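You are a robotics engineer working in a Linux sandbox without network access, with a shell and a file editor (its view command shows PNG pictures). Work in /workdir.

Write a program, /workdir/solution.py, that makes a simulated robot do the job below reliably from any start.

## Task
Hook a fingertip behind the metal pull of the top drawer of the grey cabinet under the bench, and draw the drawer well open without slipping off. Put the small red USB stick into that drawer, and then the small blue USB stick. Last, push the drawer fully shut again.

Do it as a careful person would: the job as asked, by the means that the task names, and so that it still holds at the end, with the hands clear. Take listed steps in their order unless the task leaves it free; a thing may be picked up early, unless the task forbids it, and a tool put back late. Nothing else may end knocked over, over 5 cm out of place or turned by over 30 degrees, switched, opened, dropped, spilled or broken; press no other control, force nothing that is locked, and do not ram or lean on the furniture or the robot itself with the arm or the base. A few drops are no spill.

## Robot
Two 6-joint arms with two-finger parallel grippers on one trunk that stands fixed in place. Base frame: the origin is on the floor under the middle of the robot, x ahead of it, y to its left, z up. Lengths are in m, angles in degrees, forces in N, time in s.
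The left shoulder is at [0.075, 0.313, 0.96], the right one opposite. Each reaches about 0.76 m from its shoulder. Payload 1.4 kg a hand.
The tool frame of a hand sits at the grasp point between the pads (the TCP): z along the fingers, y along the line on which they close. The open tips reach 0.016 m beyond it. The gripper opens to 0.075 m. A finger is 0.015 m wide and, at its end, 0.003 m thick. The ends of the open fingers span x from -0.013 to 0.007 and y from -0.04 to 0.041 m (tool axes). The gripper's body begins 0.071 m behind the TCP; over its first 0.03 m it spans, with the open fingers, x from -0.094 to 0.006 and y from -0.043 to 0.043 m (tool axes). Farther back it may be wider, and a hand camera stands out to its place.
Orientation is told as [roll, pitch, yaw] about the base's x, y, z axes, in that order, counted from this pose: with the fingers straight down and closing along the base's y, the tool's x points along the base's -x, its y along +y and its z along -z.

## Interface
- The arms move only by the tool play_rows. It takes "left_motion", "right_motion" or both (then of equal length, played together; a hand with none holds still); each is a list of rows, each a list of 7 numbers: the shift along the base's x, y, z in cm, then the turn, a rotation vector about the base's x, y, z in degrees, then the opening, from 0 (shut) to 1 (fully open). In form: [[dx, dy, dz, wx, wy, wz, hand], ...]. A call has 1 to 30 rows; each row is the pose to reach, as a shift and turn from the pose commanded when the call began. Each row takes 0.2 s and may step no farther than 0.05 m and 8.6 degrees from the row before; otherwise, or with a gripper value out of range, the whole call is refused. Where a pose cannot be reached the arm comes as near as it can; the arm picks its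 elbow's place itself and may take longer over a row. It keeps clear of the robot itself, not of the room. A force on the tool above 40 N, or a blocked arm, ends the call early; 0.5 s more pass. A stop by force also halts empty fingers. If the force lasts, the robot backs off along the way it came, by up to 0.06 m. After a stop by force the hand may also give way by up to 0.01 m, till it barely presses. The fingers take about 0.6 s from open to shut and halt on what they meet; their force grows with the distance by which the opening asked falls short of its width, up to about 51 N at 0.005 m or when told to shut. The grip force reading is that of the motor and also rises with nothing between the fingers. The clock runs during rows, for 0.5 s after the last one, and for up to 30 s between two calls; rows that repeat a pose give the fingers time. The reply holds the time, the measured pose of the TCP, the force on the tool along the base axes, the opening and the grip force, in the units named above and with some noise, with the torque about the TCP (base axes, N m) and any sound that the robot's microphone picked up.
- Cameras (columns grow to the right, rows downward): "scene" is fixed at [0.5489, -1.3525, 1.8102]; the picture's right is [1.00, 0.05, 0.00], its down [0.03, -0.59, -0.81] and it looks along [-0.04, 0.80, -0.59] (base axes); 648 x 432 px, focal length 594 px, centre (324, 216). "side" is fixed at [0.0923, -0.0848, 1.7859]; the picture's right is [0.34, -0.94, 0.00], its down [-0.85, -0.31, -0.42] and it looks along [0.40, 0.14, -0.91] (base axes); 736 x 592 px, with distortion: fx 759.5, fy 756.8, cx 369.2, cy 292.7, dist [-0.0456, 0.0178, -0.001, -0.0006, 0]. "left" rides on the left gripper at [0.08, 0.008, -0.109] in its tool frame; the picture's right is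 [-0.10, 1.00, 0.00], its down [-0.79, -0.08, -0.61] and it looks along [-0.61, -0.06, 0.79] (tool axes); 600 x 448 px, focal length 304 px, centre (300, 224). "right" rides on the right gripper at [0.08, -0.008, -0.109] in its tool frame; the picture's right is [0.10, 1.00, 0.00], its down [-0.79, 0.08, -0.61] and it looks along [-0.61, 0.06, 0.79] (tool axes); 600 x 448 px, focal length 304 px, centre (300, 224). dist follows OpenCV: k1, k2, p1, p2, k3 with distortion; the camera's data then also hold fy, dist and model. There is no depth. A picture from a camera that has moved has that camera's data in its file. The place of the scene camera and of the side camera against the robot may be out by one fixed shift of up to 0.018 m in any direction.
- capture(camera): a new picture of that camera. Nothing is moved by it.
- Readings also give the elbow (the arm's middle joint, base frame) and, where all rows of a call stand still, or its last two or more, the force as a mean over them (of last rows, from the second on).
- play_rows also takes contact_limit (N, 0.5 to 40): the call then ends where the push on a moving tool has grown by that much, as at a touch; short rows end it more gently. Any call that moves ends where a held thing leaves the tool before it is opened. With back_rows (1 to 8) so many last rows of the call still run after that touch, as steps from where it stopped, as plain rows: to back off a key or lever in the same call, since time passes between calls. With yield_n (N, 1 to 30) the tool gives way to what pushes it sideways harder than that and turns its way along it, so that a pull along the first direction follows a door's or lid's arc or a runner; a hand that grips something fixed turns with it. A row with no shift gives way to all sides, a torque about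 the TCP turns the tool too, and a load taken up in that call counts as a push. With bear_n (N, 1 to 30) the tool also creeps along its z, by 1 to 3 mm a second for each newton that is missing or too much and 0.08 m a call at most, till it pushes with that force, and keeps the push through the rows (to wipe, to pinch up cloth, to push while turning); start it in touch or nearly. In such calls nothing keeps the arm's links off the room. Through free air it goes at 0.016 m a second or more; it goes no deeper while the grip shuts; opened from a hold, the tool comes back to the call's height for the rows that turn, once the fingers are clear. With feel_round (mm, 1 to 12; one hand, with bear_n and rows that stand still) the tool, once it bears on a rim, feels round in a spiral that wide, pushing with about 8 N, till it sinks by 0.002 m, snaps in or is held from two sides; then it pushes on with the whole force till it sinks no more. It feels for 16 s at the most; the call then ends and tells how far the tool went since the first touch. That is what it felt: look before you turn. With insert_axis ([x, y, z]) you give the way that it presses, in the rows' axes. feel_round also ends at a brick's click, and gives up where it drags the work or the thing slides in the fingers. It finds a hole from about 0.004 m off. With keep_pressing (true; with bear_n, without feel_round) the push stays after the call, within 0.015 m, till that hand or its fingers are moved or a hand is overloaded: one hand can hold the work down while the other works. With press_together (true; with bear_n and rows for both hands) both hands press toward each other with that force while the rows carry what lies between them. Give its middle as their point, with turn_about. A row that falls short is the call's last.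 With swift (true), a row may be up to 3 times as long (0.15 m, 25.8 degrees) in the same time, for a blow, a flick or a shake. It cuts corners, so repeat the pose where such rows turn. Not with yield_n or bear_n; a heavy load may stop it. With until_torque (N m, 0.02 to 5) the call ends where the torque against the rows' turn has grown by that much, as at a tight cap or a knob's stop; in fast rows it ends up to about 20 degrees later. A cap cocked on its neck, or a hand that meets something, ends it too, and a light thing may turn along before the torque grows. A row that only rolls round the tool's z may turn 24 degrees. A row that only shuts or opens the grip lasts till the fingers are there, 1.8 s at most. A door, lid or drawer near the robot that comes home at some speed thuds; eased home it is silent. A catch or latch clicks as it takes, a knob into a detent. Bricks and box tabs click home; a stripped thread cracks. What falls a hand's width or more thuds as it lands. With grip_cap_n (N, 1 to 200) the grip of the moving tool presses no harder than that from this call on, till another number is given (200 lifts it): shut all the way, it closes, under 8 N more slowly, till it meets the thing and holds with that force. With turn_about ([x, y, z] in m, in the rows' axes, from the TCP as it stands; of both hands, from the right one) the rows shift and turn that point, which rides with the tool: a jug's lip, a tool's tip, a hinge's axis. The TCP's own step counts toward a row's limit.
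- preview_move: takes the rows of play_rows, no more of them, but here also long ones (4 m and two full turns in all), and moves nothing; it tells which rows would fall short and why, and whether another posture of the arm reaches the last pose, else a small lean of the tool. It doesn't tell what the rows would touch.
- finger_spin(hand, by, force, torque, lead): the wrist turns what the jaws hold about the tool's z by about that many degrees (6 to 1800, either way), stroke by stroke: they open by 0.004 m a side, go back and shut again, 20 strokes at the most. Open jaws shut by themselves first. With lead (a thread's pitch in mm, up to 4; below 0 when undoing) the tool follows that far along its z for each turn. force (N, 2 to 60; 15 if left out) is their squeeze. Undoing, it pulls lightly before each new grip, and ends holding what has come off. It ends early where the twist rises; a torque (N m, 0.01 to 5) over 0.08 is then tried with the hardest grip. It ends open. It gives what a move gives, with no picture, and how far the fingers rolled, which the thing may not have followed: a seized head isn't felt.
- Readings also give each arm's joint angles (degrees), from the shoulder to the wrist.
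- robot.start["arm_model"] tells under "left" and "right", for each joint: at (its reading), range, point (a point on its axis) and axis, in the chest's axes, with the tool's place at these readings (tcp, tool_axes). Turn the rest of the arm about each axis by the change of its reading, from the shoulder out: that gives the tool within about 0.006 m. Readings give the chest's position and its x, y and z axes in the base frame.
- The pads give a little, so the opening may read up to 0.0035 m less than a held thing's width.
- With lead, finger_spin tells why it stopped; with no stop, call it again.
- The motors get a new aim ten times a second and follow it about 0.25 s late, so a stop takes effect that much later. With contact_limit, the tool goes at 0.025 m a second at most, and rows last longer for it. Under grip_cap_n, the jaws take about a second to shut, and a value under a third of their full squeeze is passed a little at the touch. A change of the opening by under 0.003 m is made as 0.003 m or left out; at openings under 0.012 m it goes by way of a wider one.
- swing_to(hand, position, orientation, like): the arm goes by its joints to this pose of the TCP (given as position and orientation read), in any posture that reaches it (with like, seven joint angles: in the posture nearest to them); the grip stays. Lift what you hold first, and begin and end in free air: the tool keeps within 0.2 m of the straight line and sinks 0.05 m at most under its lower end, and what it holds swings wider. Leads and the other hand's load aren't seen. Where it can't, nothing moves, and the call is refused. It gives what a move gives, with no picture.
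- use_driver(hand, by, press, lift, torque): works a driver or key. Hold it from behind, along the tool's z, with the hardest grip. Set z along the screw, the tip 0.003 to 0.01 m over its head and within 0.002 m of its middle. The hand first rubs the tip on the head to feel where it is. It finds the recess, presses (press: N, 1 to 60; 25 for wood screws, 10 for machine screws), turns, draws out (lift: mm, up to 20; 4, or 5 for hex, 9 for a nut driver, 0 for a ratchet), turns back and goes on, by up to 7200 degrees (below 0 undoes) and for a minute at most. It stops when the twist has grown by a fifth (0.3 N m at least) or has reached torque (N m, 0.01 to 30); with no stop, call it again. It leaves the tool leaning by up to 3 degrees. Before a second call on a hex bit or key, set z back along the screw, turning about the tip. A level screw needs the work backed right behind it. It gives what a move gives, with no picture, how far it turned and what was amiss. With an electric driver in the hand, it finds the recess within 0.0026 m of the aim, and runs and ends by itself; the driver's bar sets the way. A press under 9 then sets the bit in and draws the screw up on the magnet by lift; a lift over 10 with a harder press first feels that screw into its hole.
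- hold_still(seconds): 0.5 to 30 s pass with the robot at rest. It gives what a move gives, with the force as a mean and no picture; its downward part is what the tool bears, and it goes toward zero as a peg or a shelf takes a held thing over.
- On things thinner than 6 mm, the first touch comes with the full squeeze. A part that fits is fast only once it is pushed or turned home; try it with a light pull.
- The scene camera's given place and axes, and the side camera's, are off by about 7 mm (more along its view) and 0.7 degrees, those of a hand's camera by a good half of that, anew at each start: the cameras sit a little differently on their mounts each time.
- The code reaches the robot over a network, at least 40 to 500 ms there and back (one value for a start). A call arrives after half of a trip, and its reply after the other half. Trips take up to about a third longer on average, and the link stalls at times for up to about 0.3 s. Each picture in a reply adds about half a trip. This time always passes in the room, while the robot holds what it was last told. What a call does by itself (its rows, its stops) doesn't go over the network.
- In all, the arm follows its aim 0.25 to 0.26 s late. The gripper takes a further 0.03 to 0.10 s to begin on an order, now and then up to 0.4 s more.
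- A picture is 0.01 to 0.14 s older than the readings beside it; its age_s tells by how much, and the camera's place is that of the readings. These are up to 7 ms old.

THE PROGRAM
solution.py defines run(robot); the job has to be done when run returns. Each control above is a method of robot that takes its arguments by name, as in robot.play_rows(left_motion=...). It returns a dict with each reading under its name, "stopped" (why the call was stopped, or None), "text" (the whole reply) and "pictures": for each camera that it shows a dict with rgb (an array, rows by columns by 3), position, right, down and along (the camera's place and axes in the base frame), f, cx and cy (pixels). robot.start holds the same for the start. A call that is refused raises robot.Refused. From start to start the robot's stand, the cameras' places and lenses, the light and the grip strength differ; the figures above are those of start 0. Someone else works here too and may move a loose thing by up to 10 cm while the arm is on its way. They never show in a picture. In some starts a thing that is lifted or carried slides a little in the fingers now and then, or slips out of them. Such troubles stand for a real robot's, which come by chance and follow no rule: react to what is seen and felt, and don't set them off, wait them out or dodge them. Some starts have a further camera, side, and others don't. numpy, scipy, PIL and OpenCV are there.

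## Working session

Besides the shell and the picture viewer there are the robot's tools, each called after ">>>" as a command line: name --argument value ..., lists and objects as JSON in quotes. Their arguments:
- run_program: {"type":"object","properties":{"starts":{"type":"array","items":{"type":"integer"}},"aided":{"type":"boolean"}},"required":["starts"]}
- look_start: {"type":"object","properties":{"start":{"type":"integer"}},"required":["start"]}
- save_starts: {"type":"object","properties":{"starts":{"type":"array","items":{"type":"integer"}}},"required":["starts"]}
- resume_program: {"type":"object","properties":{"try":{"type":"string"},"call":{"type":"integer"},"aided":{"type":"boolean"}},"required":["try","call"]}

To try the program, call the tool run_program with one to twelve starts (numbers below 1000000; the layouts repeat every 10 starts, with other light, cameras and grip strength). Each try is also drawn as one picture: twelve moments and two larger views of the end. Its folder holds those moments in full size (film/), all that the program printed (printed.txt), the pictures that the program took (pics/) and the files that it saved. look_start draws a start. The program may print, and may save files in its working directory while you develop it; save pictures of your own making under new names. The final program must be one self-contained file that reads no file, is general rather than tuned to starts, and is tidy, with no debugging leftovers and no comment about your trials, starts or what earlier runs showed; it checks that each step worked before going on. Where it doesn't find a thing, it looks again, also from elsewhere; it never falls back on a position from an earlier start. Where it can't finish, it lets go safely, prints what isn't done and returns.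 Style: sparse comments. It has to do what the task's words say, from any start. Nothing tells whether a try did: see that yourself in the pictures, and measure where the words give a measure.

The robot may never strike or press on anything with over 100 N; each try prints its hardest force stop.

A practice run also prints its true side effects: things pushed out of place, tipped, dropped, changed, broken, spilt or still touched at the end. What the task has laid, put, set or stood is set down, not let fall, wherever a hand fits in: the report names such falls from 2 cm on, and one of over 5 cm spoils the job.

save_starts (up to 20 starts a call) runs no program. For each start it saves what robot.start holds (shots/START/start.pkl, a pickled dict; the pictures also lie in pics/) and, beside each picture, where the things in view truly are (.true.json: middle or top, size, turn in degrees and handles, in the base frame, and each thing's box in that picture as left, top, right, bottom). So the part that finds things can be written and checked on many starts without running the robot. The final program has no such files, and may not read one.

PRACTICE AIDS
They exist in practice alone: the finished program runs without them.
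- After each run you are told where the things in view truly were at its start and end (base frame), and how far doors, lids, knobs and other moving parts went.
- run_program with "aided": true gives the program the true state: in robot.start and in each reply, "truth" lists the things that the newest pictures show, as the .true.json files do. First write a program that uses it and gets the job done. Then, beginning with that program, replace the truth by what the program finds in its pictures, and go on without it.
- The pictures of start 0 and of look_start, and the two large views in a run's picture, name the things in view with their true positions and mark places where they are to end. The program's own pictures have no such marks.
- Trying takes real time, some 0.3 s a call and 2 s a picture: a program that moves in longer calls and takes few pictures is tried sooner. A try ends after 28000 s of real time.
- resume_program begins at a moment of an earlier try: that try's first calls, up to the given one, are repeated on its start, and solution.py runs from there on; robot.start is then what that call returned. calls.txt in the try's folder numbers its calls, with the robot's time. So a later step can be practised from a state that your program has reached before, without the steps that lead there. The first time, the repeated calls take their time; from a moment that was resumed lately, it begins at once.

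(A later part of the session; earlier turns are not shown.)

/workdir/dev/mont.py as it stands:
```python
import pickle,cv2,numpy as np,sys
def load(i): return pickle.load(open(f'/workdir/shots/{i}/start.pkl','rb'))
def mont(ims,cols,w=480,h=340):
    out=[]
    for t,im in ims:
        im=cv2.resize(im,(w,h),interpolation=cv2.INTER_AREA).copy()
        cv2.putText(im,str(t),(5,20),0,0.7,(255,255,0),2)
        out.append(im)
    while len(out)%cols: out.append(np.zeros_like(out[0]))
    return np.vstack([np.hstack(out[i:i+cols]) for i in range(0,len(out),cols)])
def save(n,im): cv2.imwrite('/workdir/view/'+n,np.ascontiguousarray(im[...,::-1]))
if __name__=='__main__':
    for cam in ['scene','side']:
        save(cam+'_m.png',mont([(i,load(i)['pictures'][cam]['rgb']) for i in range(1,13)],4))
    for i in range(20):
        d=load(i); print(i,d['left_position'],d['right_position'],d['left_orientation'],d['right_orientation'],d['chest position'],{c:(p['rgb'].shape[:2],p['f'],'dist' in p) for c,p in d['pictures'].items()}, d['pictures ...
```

View /workdir/view/scene_m.png

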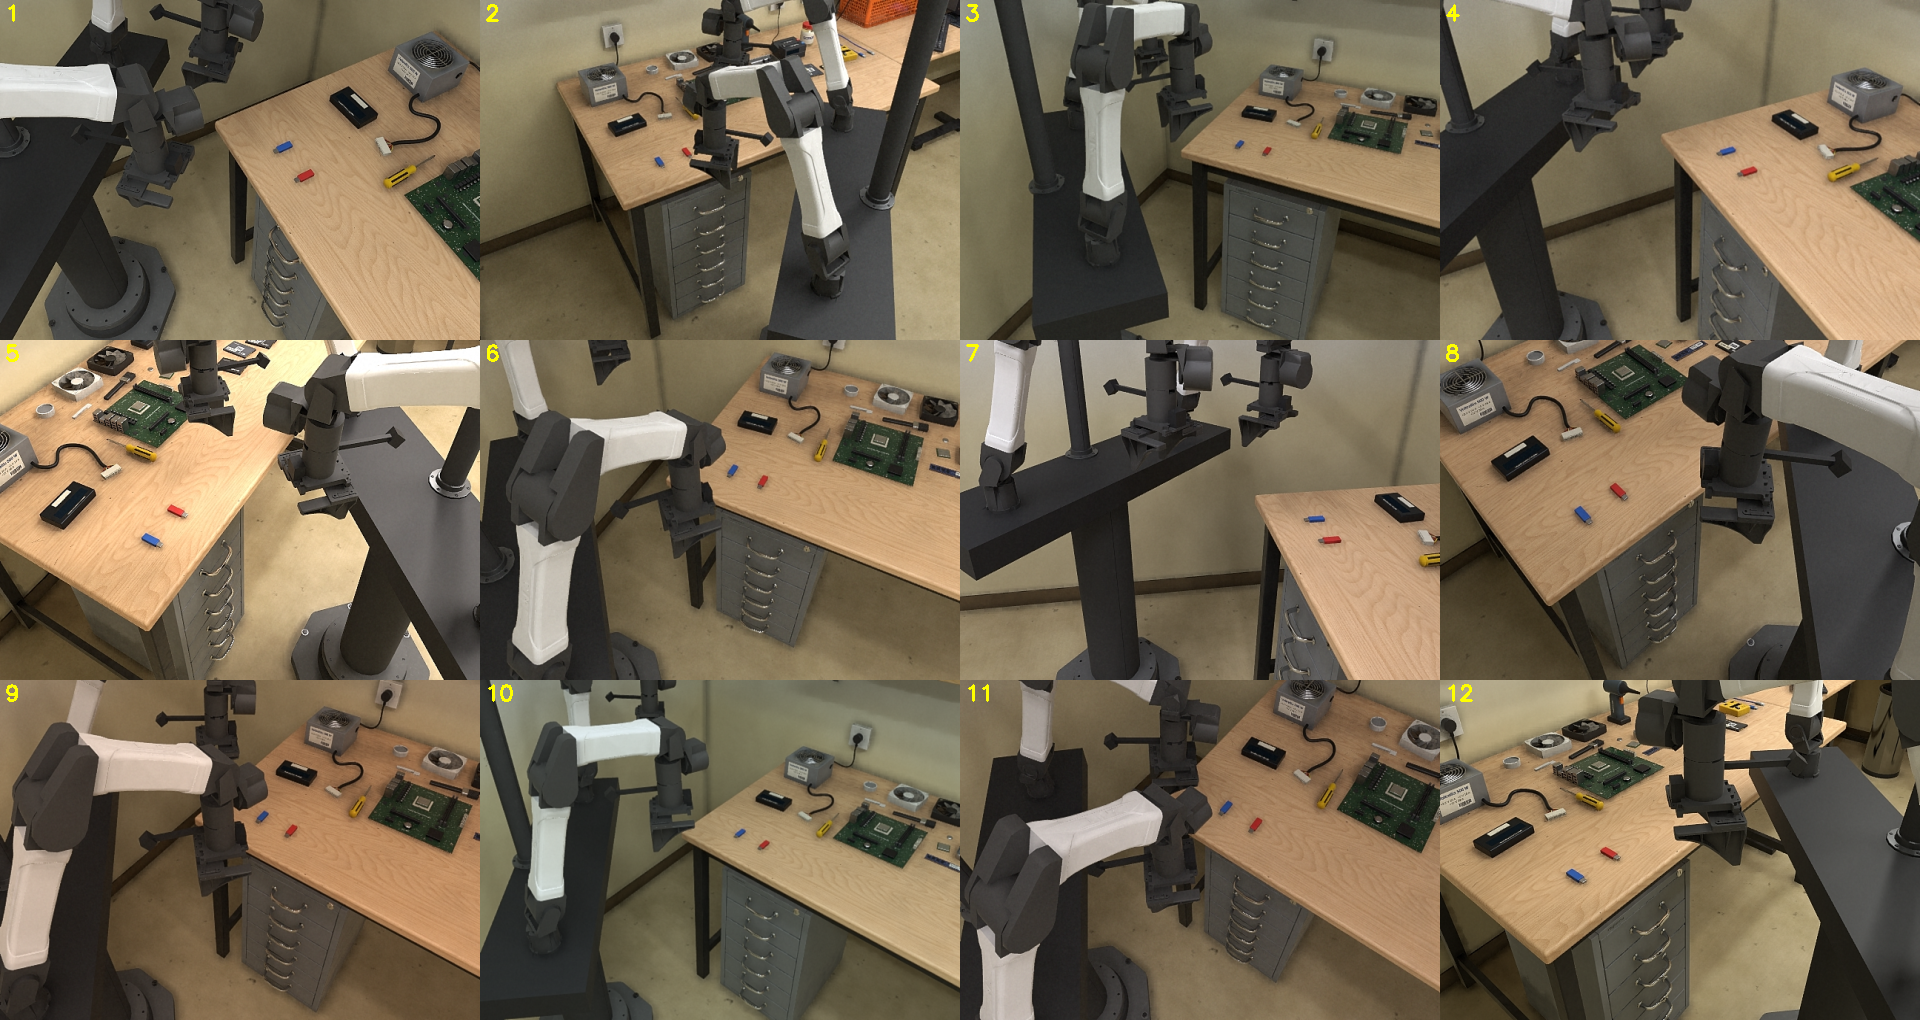

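View /workdir/view/side_m.png

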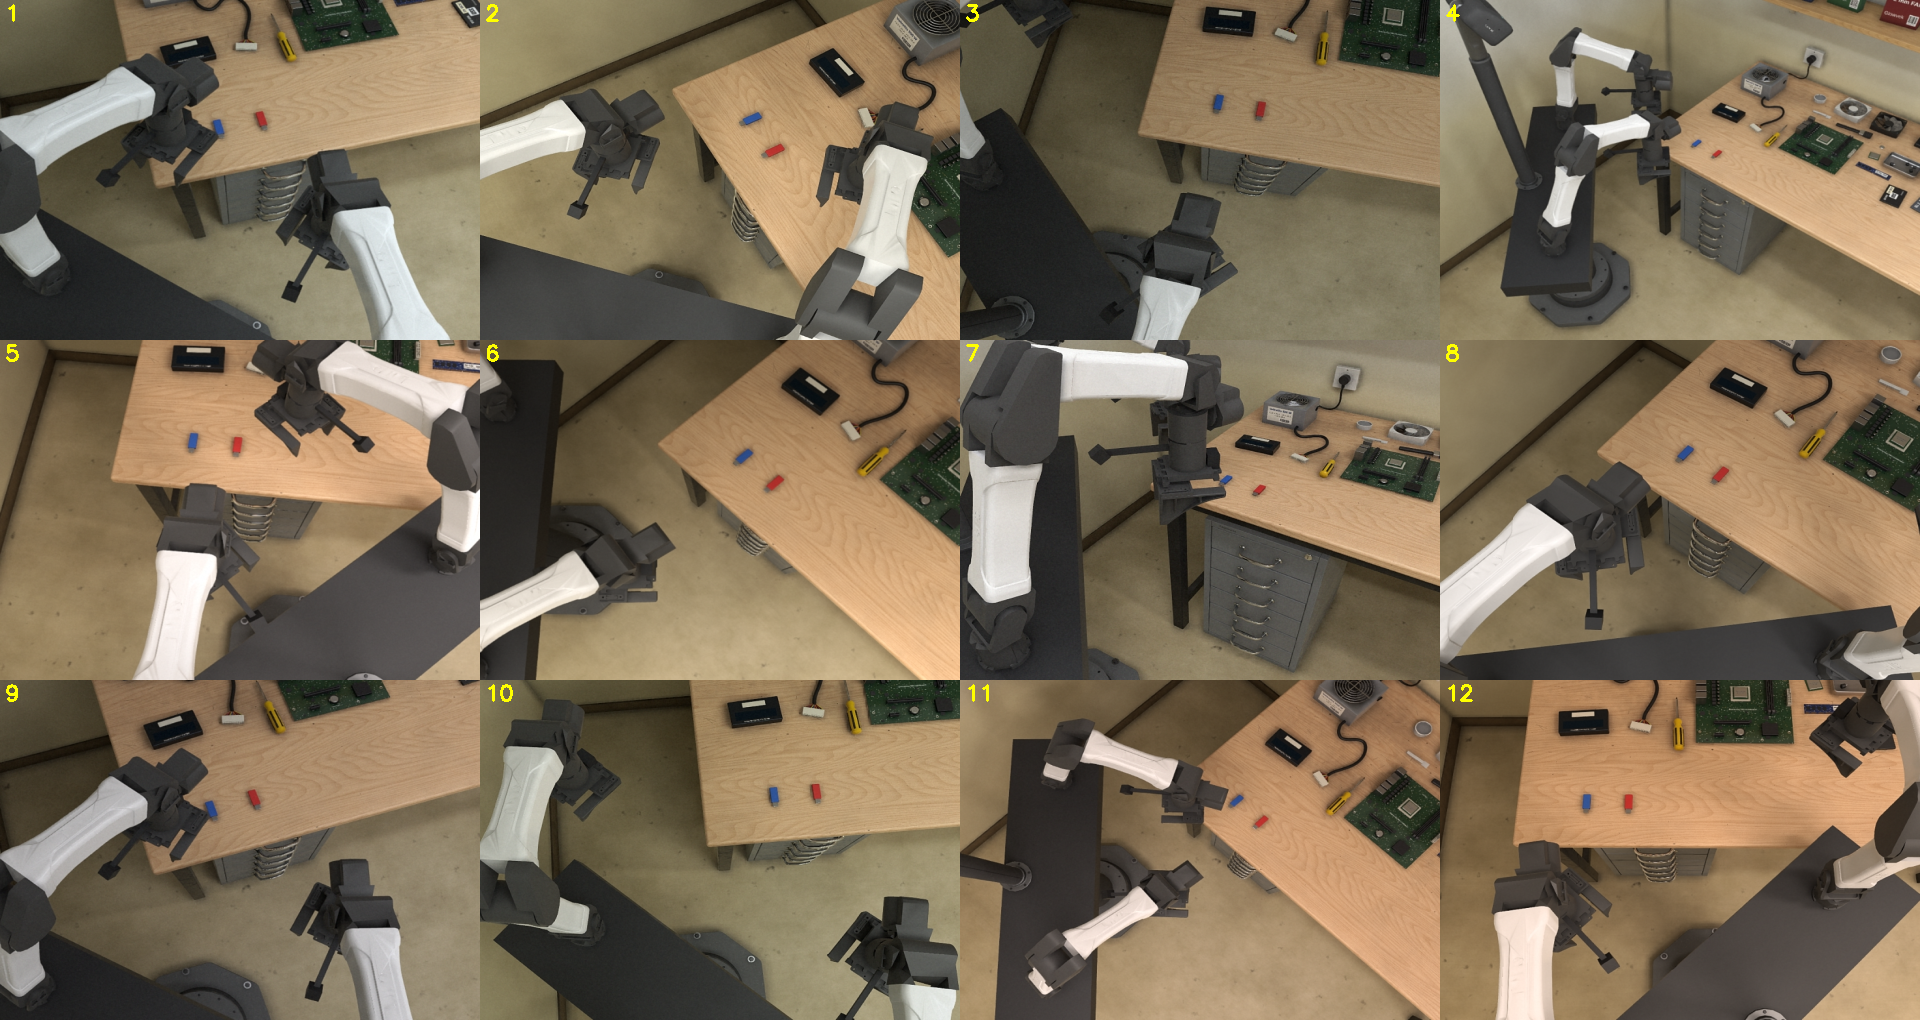

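```bash
cd /workdir; cat > dev/crop.py <<'E'
from mont import *
def crop(i,cam,x0,y0,x1,y1,s):
    return cv2.resize(load(i)['pictures'][cam]['rgb'][y0:y1,x0:x1],None,fx=s,fy=s,interpolation=cv2.INTER_CUBIC)
def gam(im,g=0.6): return (255*(im/255.)**g).astype(np.uint8)
if __name__=='__main__':
    save('a.png',gam(crop(7,'side',150,0,650,592,2)))
    save('b.png',gam(crop(7,'scene',150,0,648,432,2.5)))
    save('c.png',mont([(f'{i}{c}',load(i)['pictures'][c]['rgb']) for i in range(1,7) for c in ('left','right')],4))
E
cd dev; python3 crop.py
```

```text
(no output)
```

View /workdir/view/a.png

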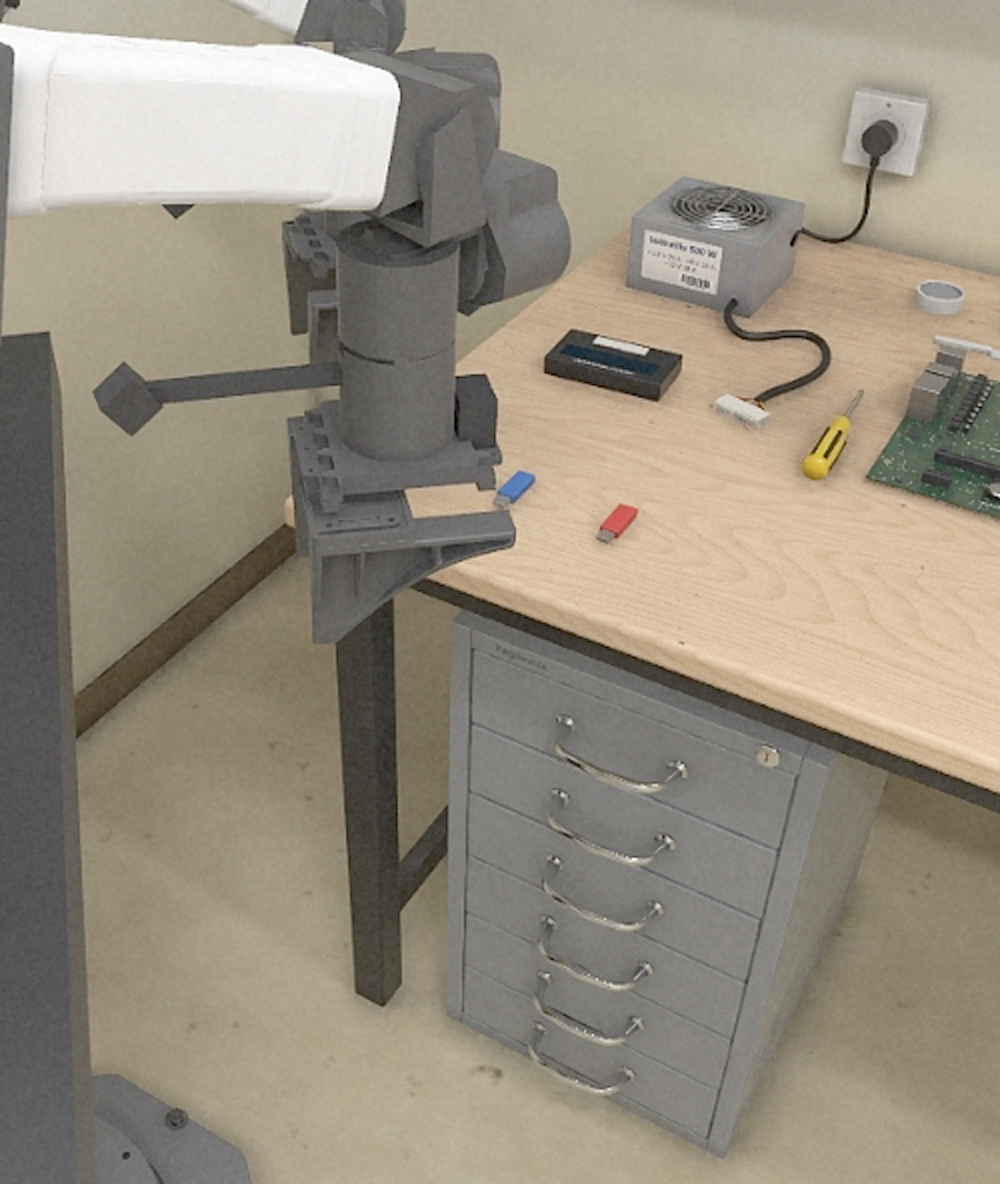

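View /workdir/view/b.png

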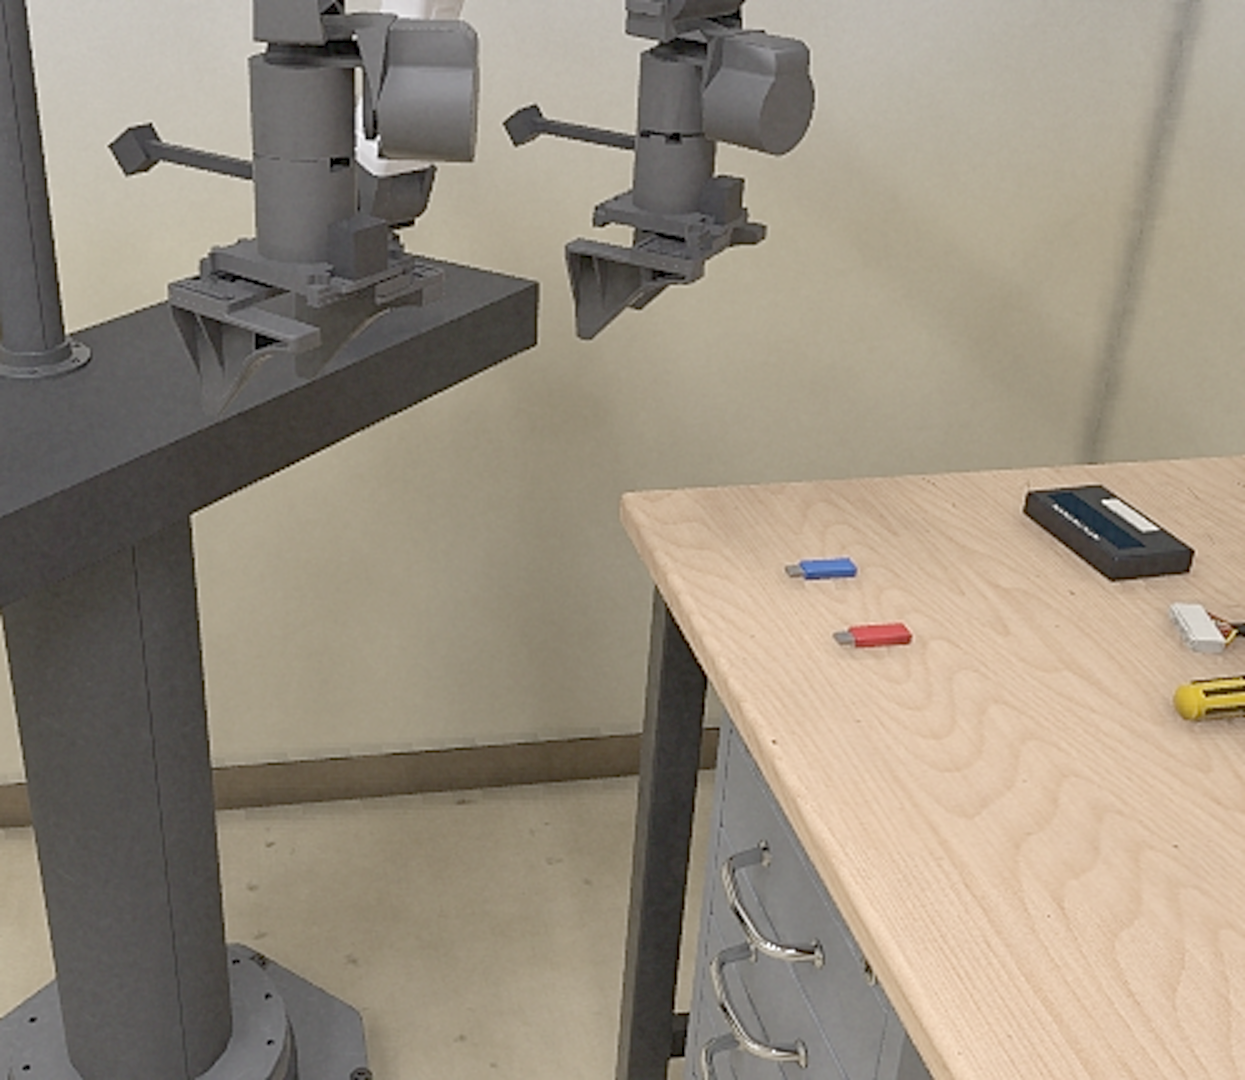

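View /workdir/view/c.png

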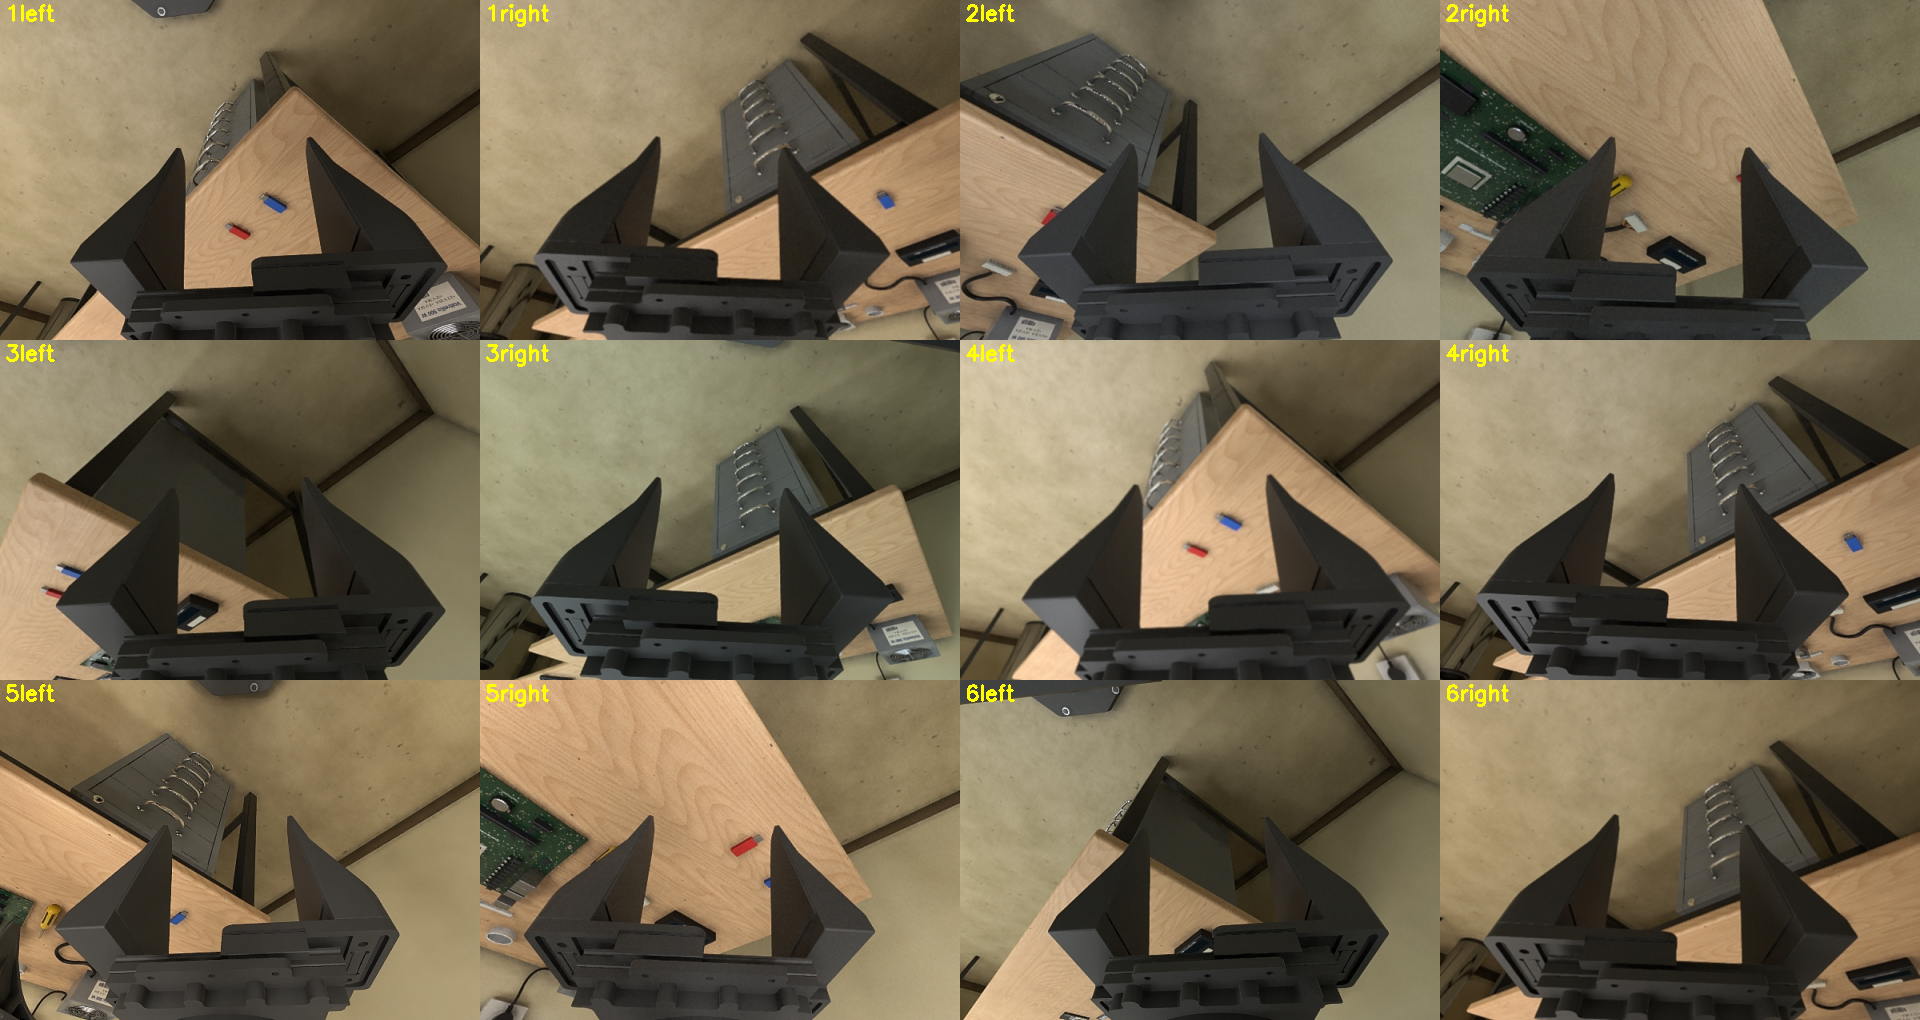

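```bash
cd /workdir; cat > dev/geo.py <<'E'
import numpy as np, cv2, json
from scipy.spatial.transform import Rotation as Rot
from scipy.optimize import least_squares
from mont import *
R0=np.diag([-1.,1,-1])
def ori2R(o): return Rot.from_euler('xyz',o,degrees=True).as_matrix()@R0
def R2ori(R): return Rot.from_matrix(R@R0.T).as_euler('xyz',degrees=True)
class Cam:
    def __init__(s,p):
        s.p=np.array(p['position'],float); s.R=np.array([p['right'],p['down'],p['along']],float).T
        s.K=np.array([[p['f'],0,p['cx']],[0,p.get('fy',p['f']),p['cy']],[0,0,1.]]); s.d=np.array(p.get('dist',[0]*5),float)
        s.rgb=p.get('rgb')
    def proj(s,X):
        X=np.atleast_2d(X); c=(X-s.p)@s.R
        return cv2.projectPoints(c.reshape(-1,1,3),np.zeros(3),np.zeros(3),s.K,s.d)[0].reshape(-1,2)
    def ray(s,uv):
        uv=np.atleast_2d(np.array(uv,float))
        n=cv2.undistortPoints(uv.reshape(-1,1,2),s.K,s.d).reshape(-1,2)
        return np.c_[n,np.ones(len(n))]@s.R.T
    def onz(s,uv,z):
        r=s.ray(uv); return s.p+r*((z-s.p[2])/r[:,2])[:,None]
    def onplane(s,uv,p0,n):
        r=s.ray(uv); return s.p+r*(((p0-s.p)@n)/(r@n))[:,None]
def truth(i):
    t=json.load(open(f'/workdir/shots/{i}/pics/000_scene.true.json'))['things']
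    d=[x for x in t if 'drawer' in x['name']][0]
    u=np.array(d['axis']);u/=np.linalg.norm(u)
    return np.array(d['handles'][0]),u,[np.array(x['centre']) for x in t if x['name']=='usb stick']
class Arm:
    def __init__(s,m,chest=(0,0,.96)):
        k=[0,1,3,4,5,6]
        s.at=np.radians(np.array(m['at']))[k]; s.ax=np.array(m['axis'])[k]; s.pt=np.array(m['point'])[k]+chest
        s.rng=np.radians(np.array(m['range']))[k]; s.tcp=np.array(m['tcp'])+chest; s.Rt=np.array(m['tool_axes']).T
    def fk(s,q,full=False):
        R=np.eye(3);t=np.zeros(3);P=[];A=[]
        for a,p,d in zip(s.ax,s.pt,q-s.at):
            P.append(R@p+t);A.append(R@a)
            Ri=cv2.Rodrigues(a*d)[0]; t=R@(p-Ri@p)+t; R=R@Ri
        if full: return R@s.tcp+t,R@s.Rt,np.array(P),np.array(A)
        return R@s.tcp+t,R@s.Rt
    def ik(s,p,R,q0=None):
        q=(s.at if q0 is None else q0).copy()
        for it in range(60):
            x,Rx,P,A=s.fk(q,True)
            e=np.r_[p-x,0.2*cv2.Rodrigues(R@Rx.T)[0].ravel()]
            if np.linalg.norm(e)<1e-4: break
            J=np.r_[np.cross(A,x-P).T,0.2*A.T]
            dq=J.T@np.linalg.solve(J@J.T+1e-4*np.eye(6),e)
            q=np.clip(q+dq*min(1,0.3/max(abs(dq).max(),1e-9)),s.rng[:,0],s.rng[:,1])
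        return q,np.linalg.norm(e)
E
cat > dev/m1.py <<'E'
from geo import *
np.set_printoptions(precision=3,suppress=True)
d=load(7);h,u,st=truth(7);v=np.cross([0,0,1],u)
B=np.array([u,v,[0,0,1]]).T
loc=lambda X:(X-h*[1,1,0])@B
c=Cam(d['pictures']['side']); s=Cam(d['pictures']['scene'])
A=lambda x,y:[150+x/2,y/2]
Bc=lambda x,y:[150+x/2.5,y/2.5]
print('stick',loc(st[0]),loc(c.onz(A(617,523),.745)),loc(s.onz(Bc(872,635),.745)))
print('edge',loc(c.onz([A(290,497),A(999,757)],.74)),loc(s.onz([Bc(622,493),Bc(965,1079)],.74)))
def tri(cs,uvs):
    M=np.zeros((3,3));b=np.zeros(3)
    for c,uv in zip(cs,uvs):
        r=c.ray(uv)[0];r/=np.linalg.norm(r);Q=np.eye(3)-np.outer(r,r);M+=Q;b+=Q@c.p
    return np.linalg.solve(M,b)
for n,a,b in [('ros1',(567,722),(765,852)),('ros2',(679,769),(818,953)),('ros2b',(667,843),(801,1052)),('lock',(767,756),(869,970)),('corner',(290,497),(622,493)),('red',(617,523),(872,635)),('mid',(603,775),(740,915))]:
    print(n,loc(tri([c,s],[A(*a),Bc(*b)])))
for i in range(3):
    d=load(i);h,u,st=truth(i);v=np.cross([0,0,1],u)
    for side in('left','right'):
        arm=Arm(d['arm_model'][side])
        for out in (0,.15,.3):
          for tilt in (0,15,30,45,60):
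            t=np.radians(tilt)
            z=-u*np.sin(t)+np.array([0,0,-np.cos(t)]); x=u*np.cos(t)+np.array([0,0,-np.sin(t)])
            R=np.array([x,np.cross(z,x),z]).T
            q,e=arm.ik(h+u*(out-.012),R)
            print(i,side,out,tilt,np.degrees(q).round(),round(e,4))
E
cd dev; python3 m1.py
```

```text
stick [-0.095 -0.05   0.744] [[-0.069 -0.04   0.745]] [[-0.087 -0.027  0.745]]
edge [[ 0.035 -0.299  0.74 ]
 [ 0.038  0.298  0.74 ]] [[ 0.023 -0.279  0.74 ]
 [ 0.024  0.344  0.74 ]]
ros1 [-0.043 -0.059  0.532]
ros2 [-0.042  0.053  0.532]
ros2b [-0.04   0.053  0.436]
lock [-0.041  0.126  0.587]
corner [ 0.012 -0.317  0.721]
red [-0.099 -0.052  0.726]
mid [-0.006 -0.004  0.523]
0 left 0 0 [ 20. 104.  19.  49.  91.  66.] 0.0894
0 left 0 15 [ 23. 109.   8.  51. 104.  67.] 0.0713
0 left 0 30 [ 27. 109.  12.  42. 118.  67.] 0.0551
0 left 0 45 [ 31. 104.  26.  30. 132.  67.] 0.0487
0 left 0 60 [ 34. 115.  11.  28. 146.  62.] 0.0466
0 left 0.15 0 [ 33. 105.  19.  51.  90.  79.] 0.0547
0 left 0.15 15 [ 37. 100.  29.  43. 105.  81.] 0.0421
0 left 0.15 30 [ 42. 111.   7.  56. 119.  84.] 0.0442
0 left 0.15 45 [ 46. 107.  19.  48. 134.  87.] 0.0478
0 left 0.15 60 [ 49. 108.  22.  46. 149.  89.] 0.057
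0 left 0.3 0 [ 48. 109.  11.  55.  90.  94.] 0.045
0 left 0.3 15 [ 52. 103.  22.  52. 105.  97.] 0.0496
0 left 0.3 30 [ 56. 113.   2.  65. 119. 101.] 0.0579
0 left 0.3 45 [ 60. 111.   9.  64. 132. 105.] 0.0732
0 left 0.3 60 [ 63. 107.  19.  63. 145. 109.] 0.0925
0 right 0 0 [ 33. 110.   2.  53.  90. -12.] 0.1452
0 right 0 15 [ 32. 112.   2.  42.  87. -12.] 0.1031
0 right 0 30 [ 32. 110.  11.  23.  84. -11.] 0.0648
0 right 0 45 [ 31. 118.   2.  13.  80. -10.] 0.0323
0 right 0 60 [ 30. 118.   2.  -6.  77.  -8.] 0.0121
0 right 0.15 0 [ 30. 109.  10.  56.  90. -15.] 0.0401
0 right 0.15 15 [ 29. 100.  31.  34.  86. -16.] 0.0001
0 right 0.15 30 [ 27.  86.  68.  -3.  81. -15.] 0.0
0 right 0.15 45 [ 26.  85.  84. -32.  76. -14.] 0.0
0 right 0.15 60 [ 24.  91.  90. -58.  72. -11.] 0.0
0 right 0.3 0 [ 25.  81.  79.  20.  90. -20.] 0.0
0 right 0.3 15 [ 22.  74.  99.  -7.  84. -22.] 0.0001
0 right 0.3 30 [ 20.  74. 113. -34.  78. -22.] 0.0
0 right 0.3 45 [ 16.  80. 120. -61.  70. -21.] 0.0001
0 right 0.3 60 [ 13.  91. 120. -86.  62. -18.] 0.0
1 left 0 0 [ 17. 100.  29.  43.  90.  64.] 0.0514
1 left 0 15 [ 21. 112.   3.  55. 104.  65.] 0.0366
1 left 0 30 [ 26. 106.  19.  42. 118.  67.] 0.0227
1 left 0 45 [ 30. 104.  28.  30. 132.  67.] 0.0131
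1 left 0 60 [ 33. 117.   8.  33. 148.  66.] 0.0133
1 left 0.15 0 [ 32. 112.   7.  60.  90.  77.] 0.0197
1 left 0.15 15 [ 37. 102.  25.  49. 105.  81.] 0.0095
1 left 0.15 30 [ 41. 105.  22.  50. 120.  85.] 0.0077
1 left 0.15 45 [ 46. 116.   2.  60. 135.  90.] 0.0134
1 left 0.15 60 [ 50. 116.   8.  58. 149.  94.] 0.0261
1 left 0.3 0 [ 48. 105.  20.  53.  90.  93.] 0.0102
1 left 0.3 15 [ 53. 102.  27.  52. 105.  98.] 0.0127
1 left 0.3 30 [ 58. 114.   2.  68. 119. 103.] 0.0242
1 left 0.3 45 [ 62. 114.   5.  71. 132. 110.] 0.0431
1 left 0.3 60 [ 65. 113.  11.  71. 144. 114.] 0.0612
1 right 0 0 [37. 99. 26. 42. 90. -8.] 0.139
1 right 0 15 [ 37. 104.  19.  34.  88.  -8.] 0.0977
1 right 0 30 [ 36. 111.  11.  24.  86.  -8.] 0.058
1 right 0 45 [ 35. 117.   5.  12.  83.  -7.] 0.025
1 right 0 60 [ 35. 118.  14. -12.  81.  -5.] 0.0105
1 right 0.15 0 [ 35. 109.  11.  56.  90. -10.] 0.0328
1 right 0.15 15 [ 34.  95.  43.  27.  87. -10.] 0.0001
1 right 0.15 30 [ 33.  84.  74.  -7.  84. -10.] 0.0001
1 right 0.15 45 [ 32.  84.  89. -37.  81.  -9.] 0.0
1 right 0.15 60 [ 31.  90.  94. -63.  78.  -7.] 0.0
1 right 0.3 0 [ 31.  79.  84.  17.  90. -14.] 0.0
1 right 0.3 15 [ 30.  73. 104. -11.  86. -15.] 0.0
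1 right 0.3 30 [ 28.  74. 117. -40.  81. -15.] 0.0
1 right 0.3 45 [ 25.  81. 124. -68.  76. -14.] 0.0
1 right 0.3 60 [ 22.  93. 124. -88.  71. -12.] 0.0362
2 left 0 0 [ 50. 111.   2.  57.  90.   5.] 0.0994
2 left 0 15 [ 50. 111.   6.  43.  91.   5.] 0.0569
2 left 0 30 [ 51. 105.  25.  20.  93.   5.] 0.0145
2 left 0 45 [ 51.  98.  49. -12.  94.   4.] 0.0
2 left 0 60 [ 52.  98.  62. -41.  96.   3.] 0.0001
2 left 0.15 0 [51. 99. 35. 46. 90.  6.] 0.0
2 left 0.15 15 [52. 82. 74.  9. 92.  7.] 0.0
2 left 0.15 30 [ 53.  78.  94. -21.  94.   7.] 0.0
2 left 0.15 45 [ 54.  81. 105. -50.  96.   6.] 0.0
2 left 0.15 60 [ 54.  89. 107. -77.  98.   5.] 0.0001
2 left 0.3 0 [ 54.  74. 102.   4.  90.   9.] 0.0
2 left 0.3 15 [ 55.  71. 119. -24.  93.  10.] 0.0
2 left 0.3 30 [ 57.  75. 130. -54.  96.  11.] 0.0
2 left 0.3 45 [ 59.  86. 135. -84. 100.  10.] 0.0
2 left 0.3 60 [ 62.  98. 137. -88. 105.   9.] 0.1453
2 right 0 0 [14. 82. 75. 22. 90. 59.] 0.0001
2 right 0 15 [ 19.  77.  87.   9. 103.  64.] 0.0
2 right 0 30 [ 25.  76.  94.  -1. 118.  68.] 0.0
2 right 0 45 [ 31.  79.  95.  -8. 133.  71.] 0.0
2 right 0 60 [ 36.  84.  93. -12. 149.  73.] 0.0
2 right 0.15 0 [34. 76. 94. 10. 90. 79.] 0.0
2 right 0.15 15 [ 41.  74.  98.   7. 105.  86.] 0.0
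2 right 0.15 30 [ 48.  76.  96.  10. 120.  93.] 0.0001
2 right 0.15 45 [ 54.  81.  89.  20. 134. 103.] 0.0
2 right 0.15 60 [ 59.  90.  74.  39. 147. 117.] 0.0001
2 right 0.3 0 [ 57.  76.  94.  10.  90. 102.] 0.0
2 right 0.3 15 [ 63.  77.  89.  19. 104. 109.] 0.0001
2 right 0.3 30 [ 69.  82.  78.  34. 117. 118.] 0.0001
2 right 0.3 45 [ 74.  92.  59.  56. 128. 118.] 0.0378
2 right 0.3 60 [ 78. 118.  10.  88. 137. 118.] 0.0803
```

```bash
cd /workdir/dev; cat > m2.py <<'E'
from geo import *
from crop import gam
np.set_printoptions(precision=4,suppress=True)
for side in('left','right'):
  for i in range(4):
    d=load(i);R=ori2R(d[side+'_orientation']);p=np.array(d[side+'_position']);c=Cam(d['pictures'][side])
    print(side,(c.p-p)@R,(R.T@c.R).T.ravel())
d=load(0);side='left';R=ori2R(d[side+'_orientation']);p=np.array(d[side+'_position']);c=Cam(d['pictures'][side])
uv=[(223,199),(377,185),(160,270),(104,338),(165,400),(232,370),(480,275),(521,340),(490,402),(400,330)]
print((c.onplane(uv,p+R[:,0]*.006,R[:,0])-p)@R)
# tool-plane rectification
def rect(i,cam,side,y=None,x=None):
    d=load(i);R=ori2R(d[side+'_orientation']);p=np.array(d[side+'_position']);c=Cam(d['pictures'][cam])
    a,z=np.meshgrid(np.arange(-.2,.15,.0005),np.arange(-.32,.06,.0005))
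    P=np.stack([a,a*0+y,z],-1) if x is None else np.stack([a*0+x,a,z],-1)
    uv=c.proj(P.reshape(-1,3)@R.T+p).reshape(*a.shape,2).astype(np.float32)
    im=gam(cv2.remap(c.rgb,uv,None,cv2.INTER_CUBIC),.5)
    im[::40]=(255,0,0);im[:,::40]=(255,0,0); im[640]=(0,255,0);im[:,400]=(0,255,0)
    return im
save('a.png',np.hstack([rect(7,'side','right',y=-.04),rect(7,'side','right',y=0),rect(12,'scene','left',y=0.04)]))
E
python3 m2.py
```

```text
left [ 0.0798  0.0077 -0.1095] [-0.0961  0.9954 -0.0011 -0.7868 -0.0766 -0.6126 -0.6097 -0.0581  0.7905]
left [ 0.0803  0.0077 -0.1097] [-0.0974  0.9952  0.001  -0.7874 -0.0764 -0.6117 -0.6087 -0.0604  0.7911]
left [ 0.0804  0.0075 -0.1096] [-0.0962  0.9953  0.0002 -0.7874 -0.076  -0.6116 -0.6088 -0.0588  0.7911]
left [ 0.0798  0.0075 -0.1098] [-0.0981  0.9952 -0.0009 -0.7878 -0.0782 -0.6109 -0.6079 -0.0592  0.7918]
right [ 0.0809 -0.0077 -0.1092] [ 0.0986  0.9951 -0.0013 -0.7867  0.0771 -0.6124 -0.6093  0.0615  0.7905]
right [ 0.079  -0.0074 -0.1091] [ 0.0992  0.9951  0.0005 -0.7872  0.0788 -0.6117 -0.6087  0.0602  0.7911]
right [ 0.0799 -0.0068 -0.1092] [ 0.0991  0.9951 -0.0006 -0.787   0.078  -0.6122 -0.6091  0.0611  0.7907]
right [ 0.0806 -0.007  -0.1094] [ 0.0974  0.9952 -0.0004 -0.7878  0.0768 -0.6112 -0.6082  0.0599  0.7916]
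[[ 0.006  -0.0355  0.0097]
 [ 0.006   0.0359  0.0108]
 [ 0.006  -0.0493 -0.0342]
 [ 0.006  -0.0562 -0.0604]
 [ 0.006  -0.0317 -0.0781]
 [ 0.006  -0.0166 -0.0716]
 [ 0.006   0.0556 -0.046 ]
 [ 0.006   0.0556 -0.0677]
 [ 0.006   0.0416 -0.0814]
 [ 0.006   0.0272 -0.0631]]
```

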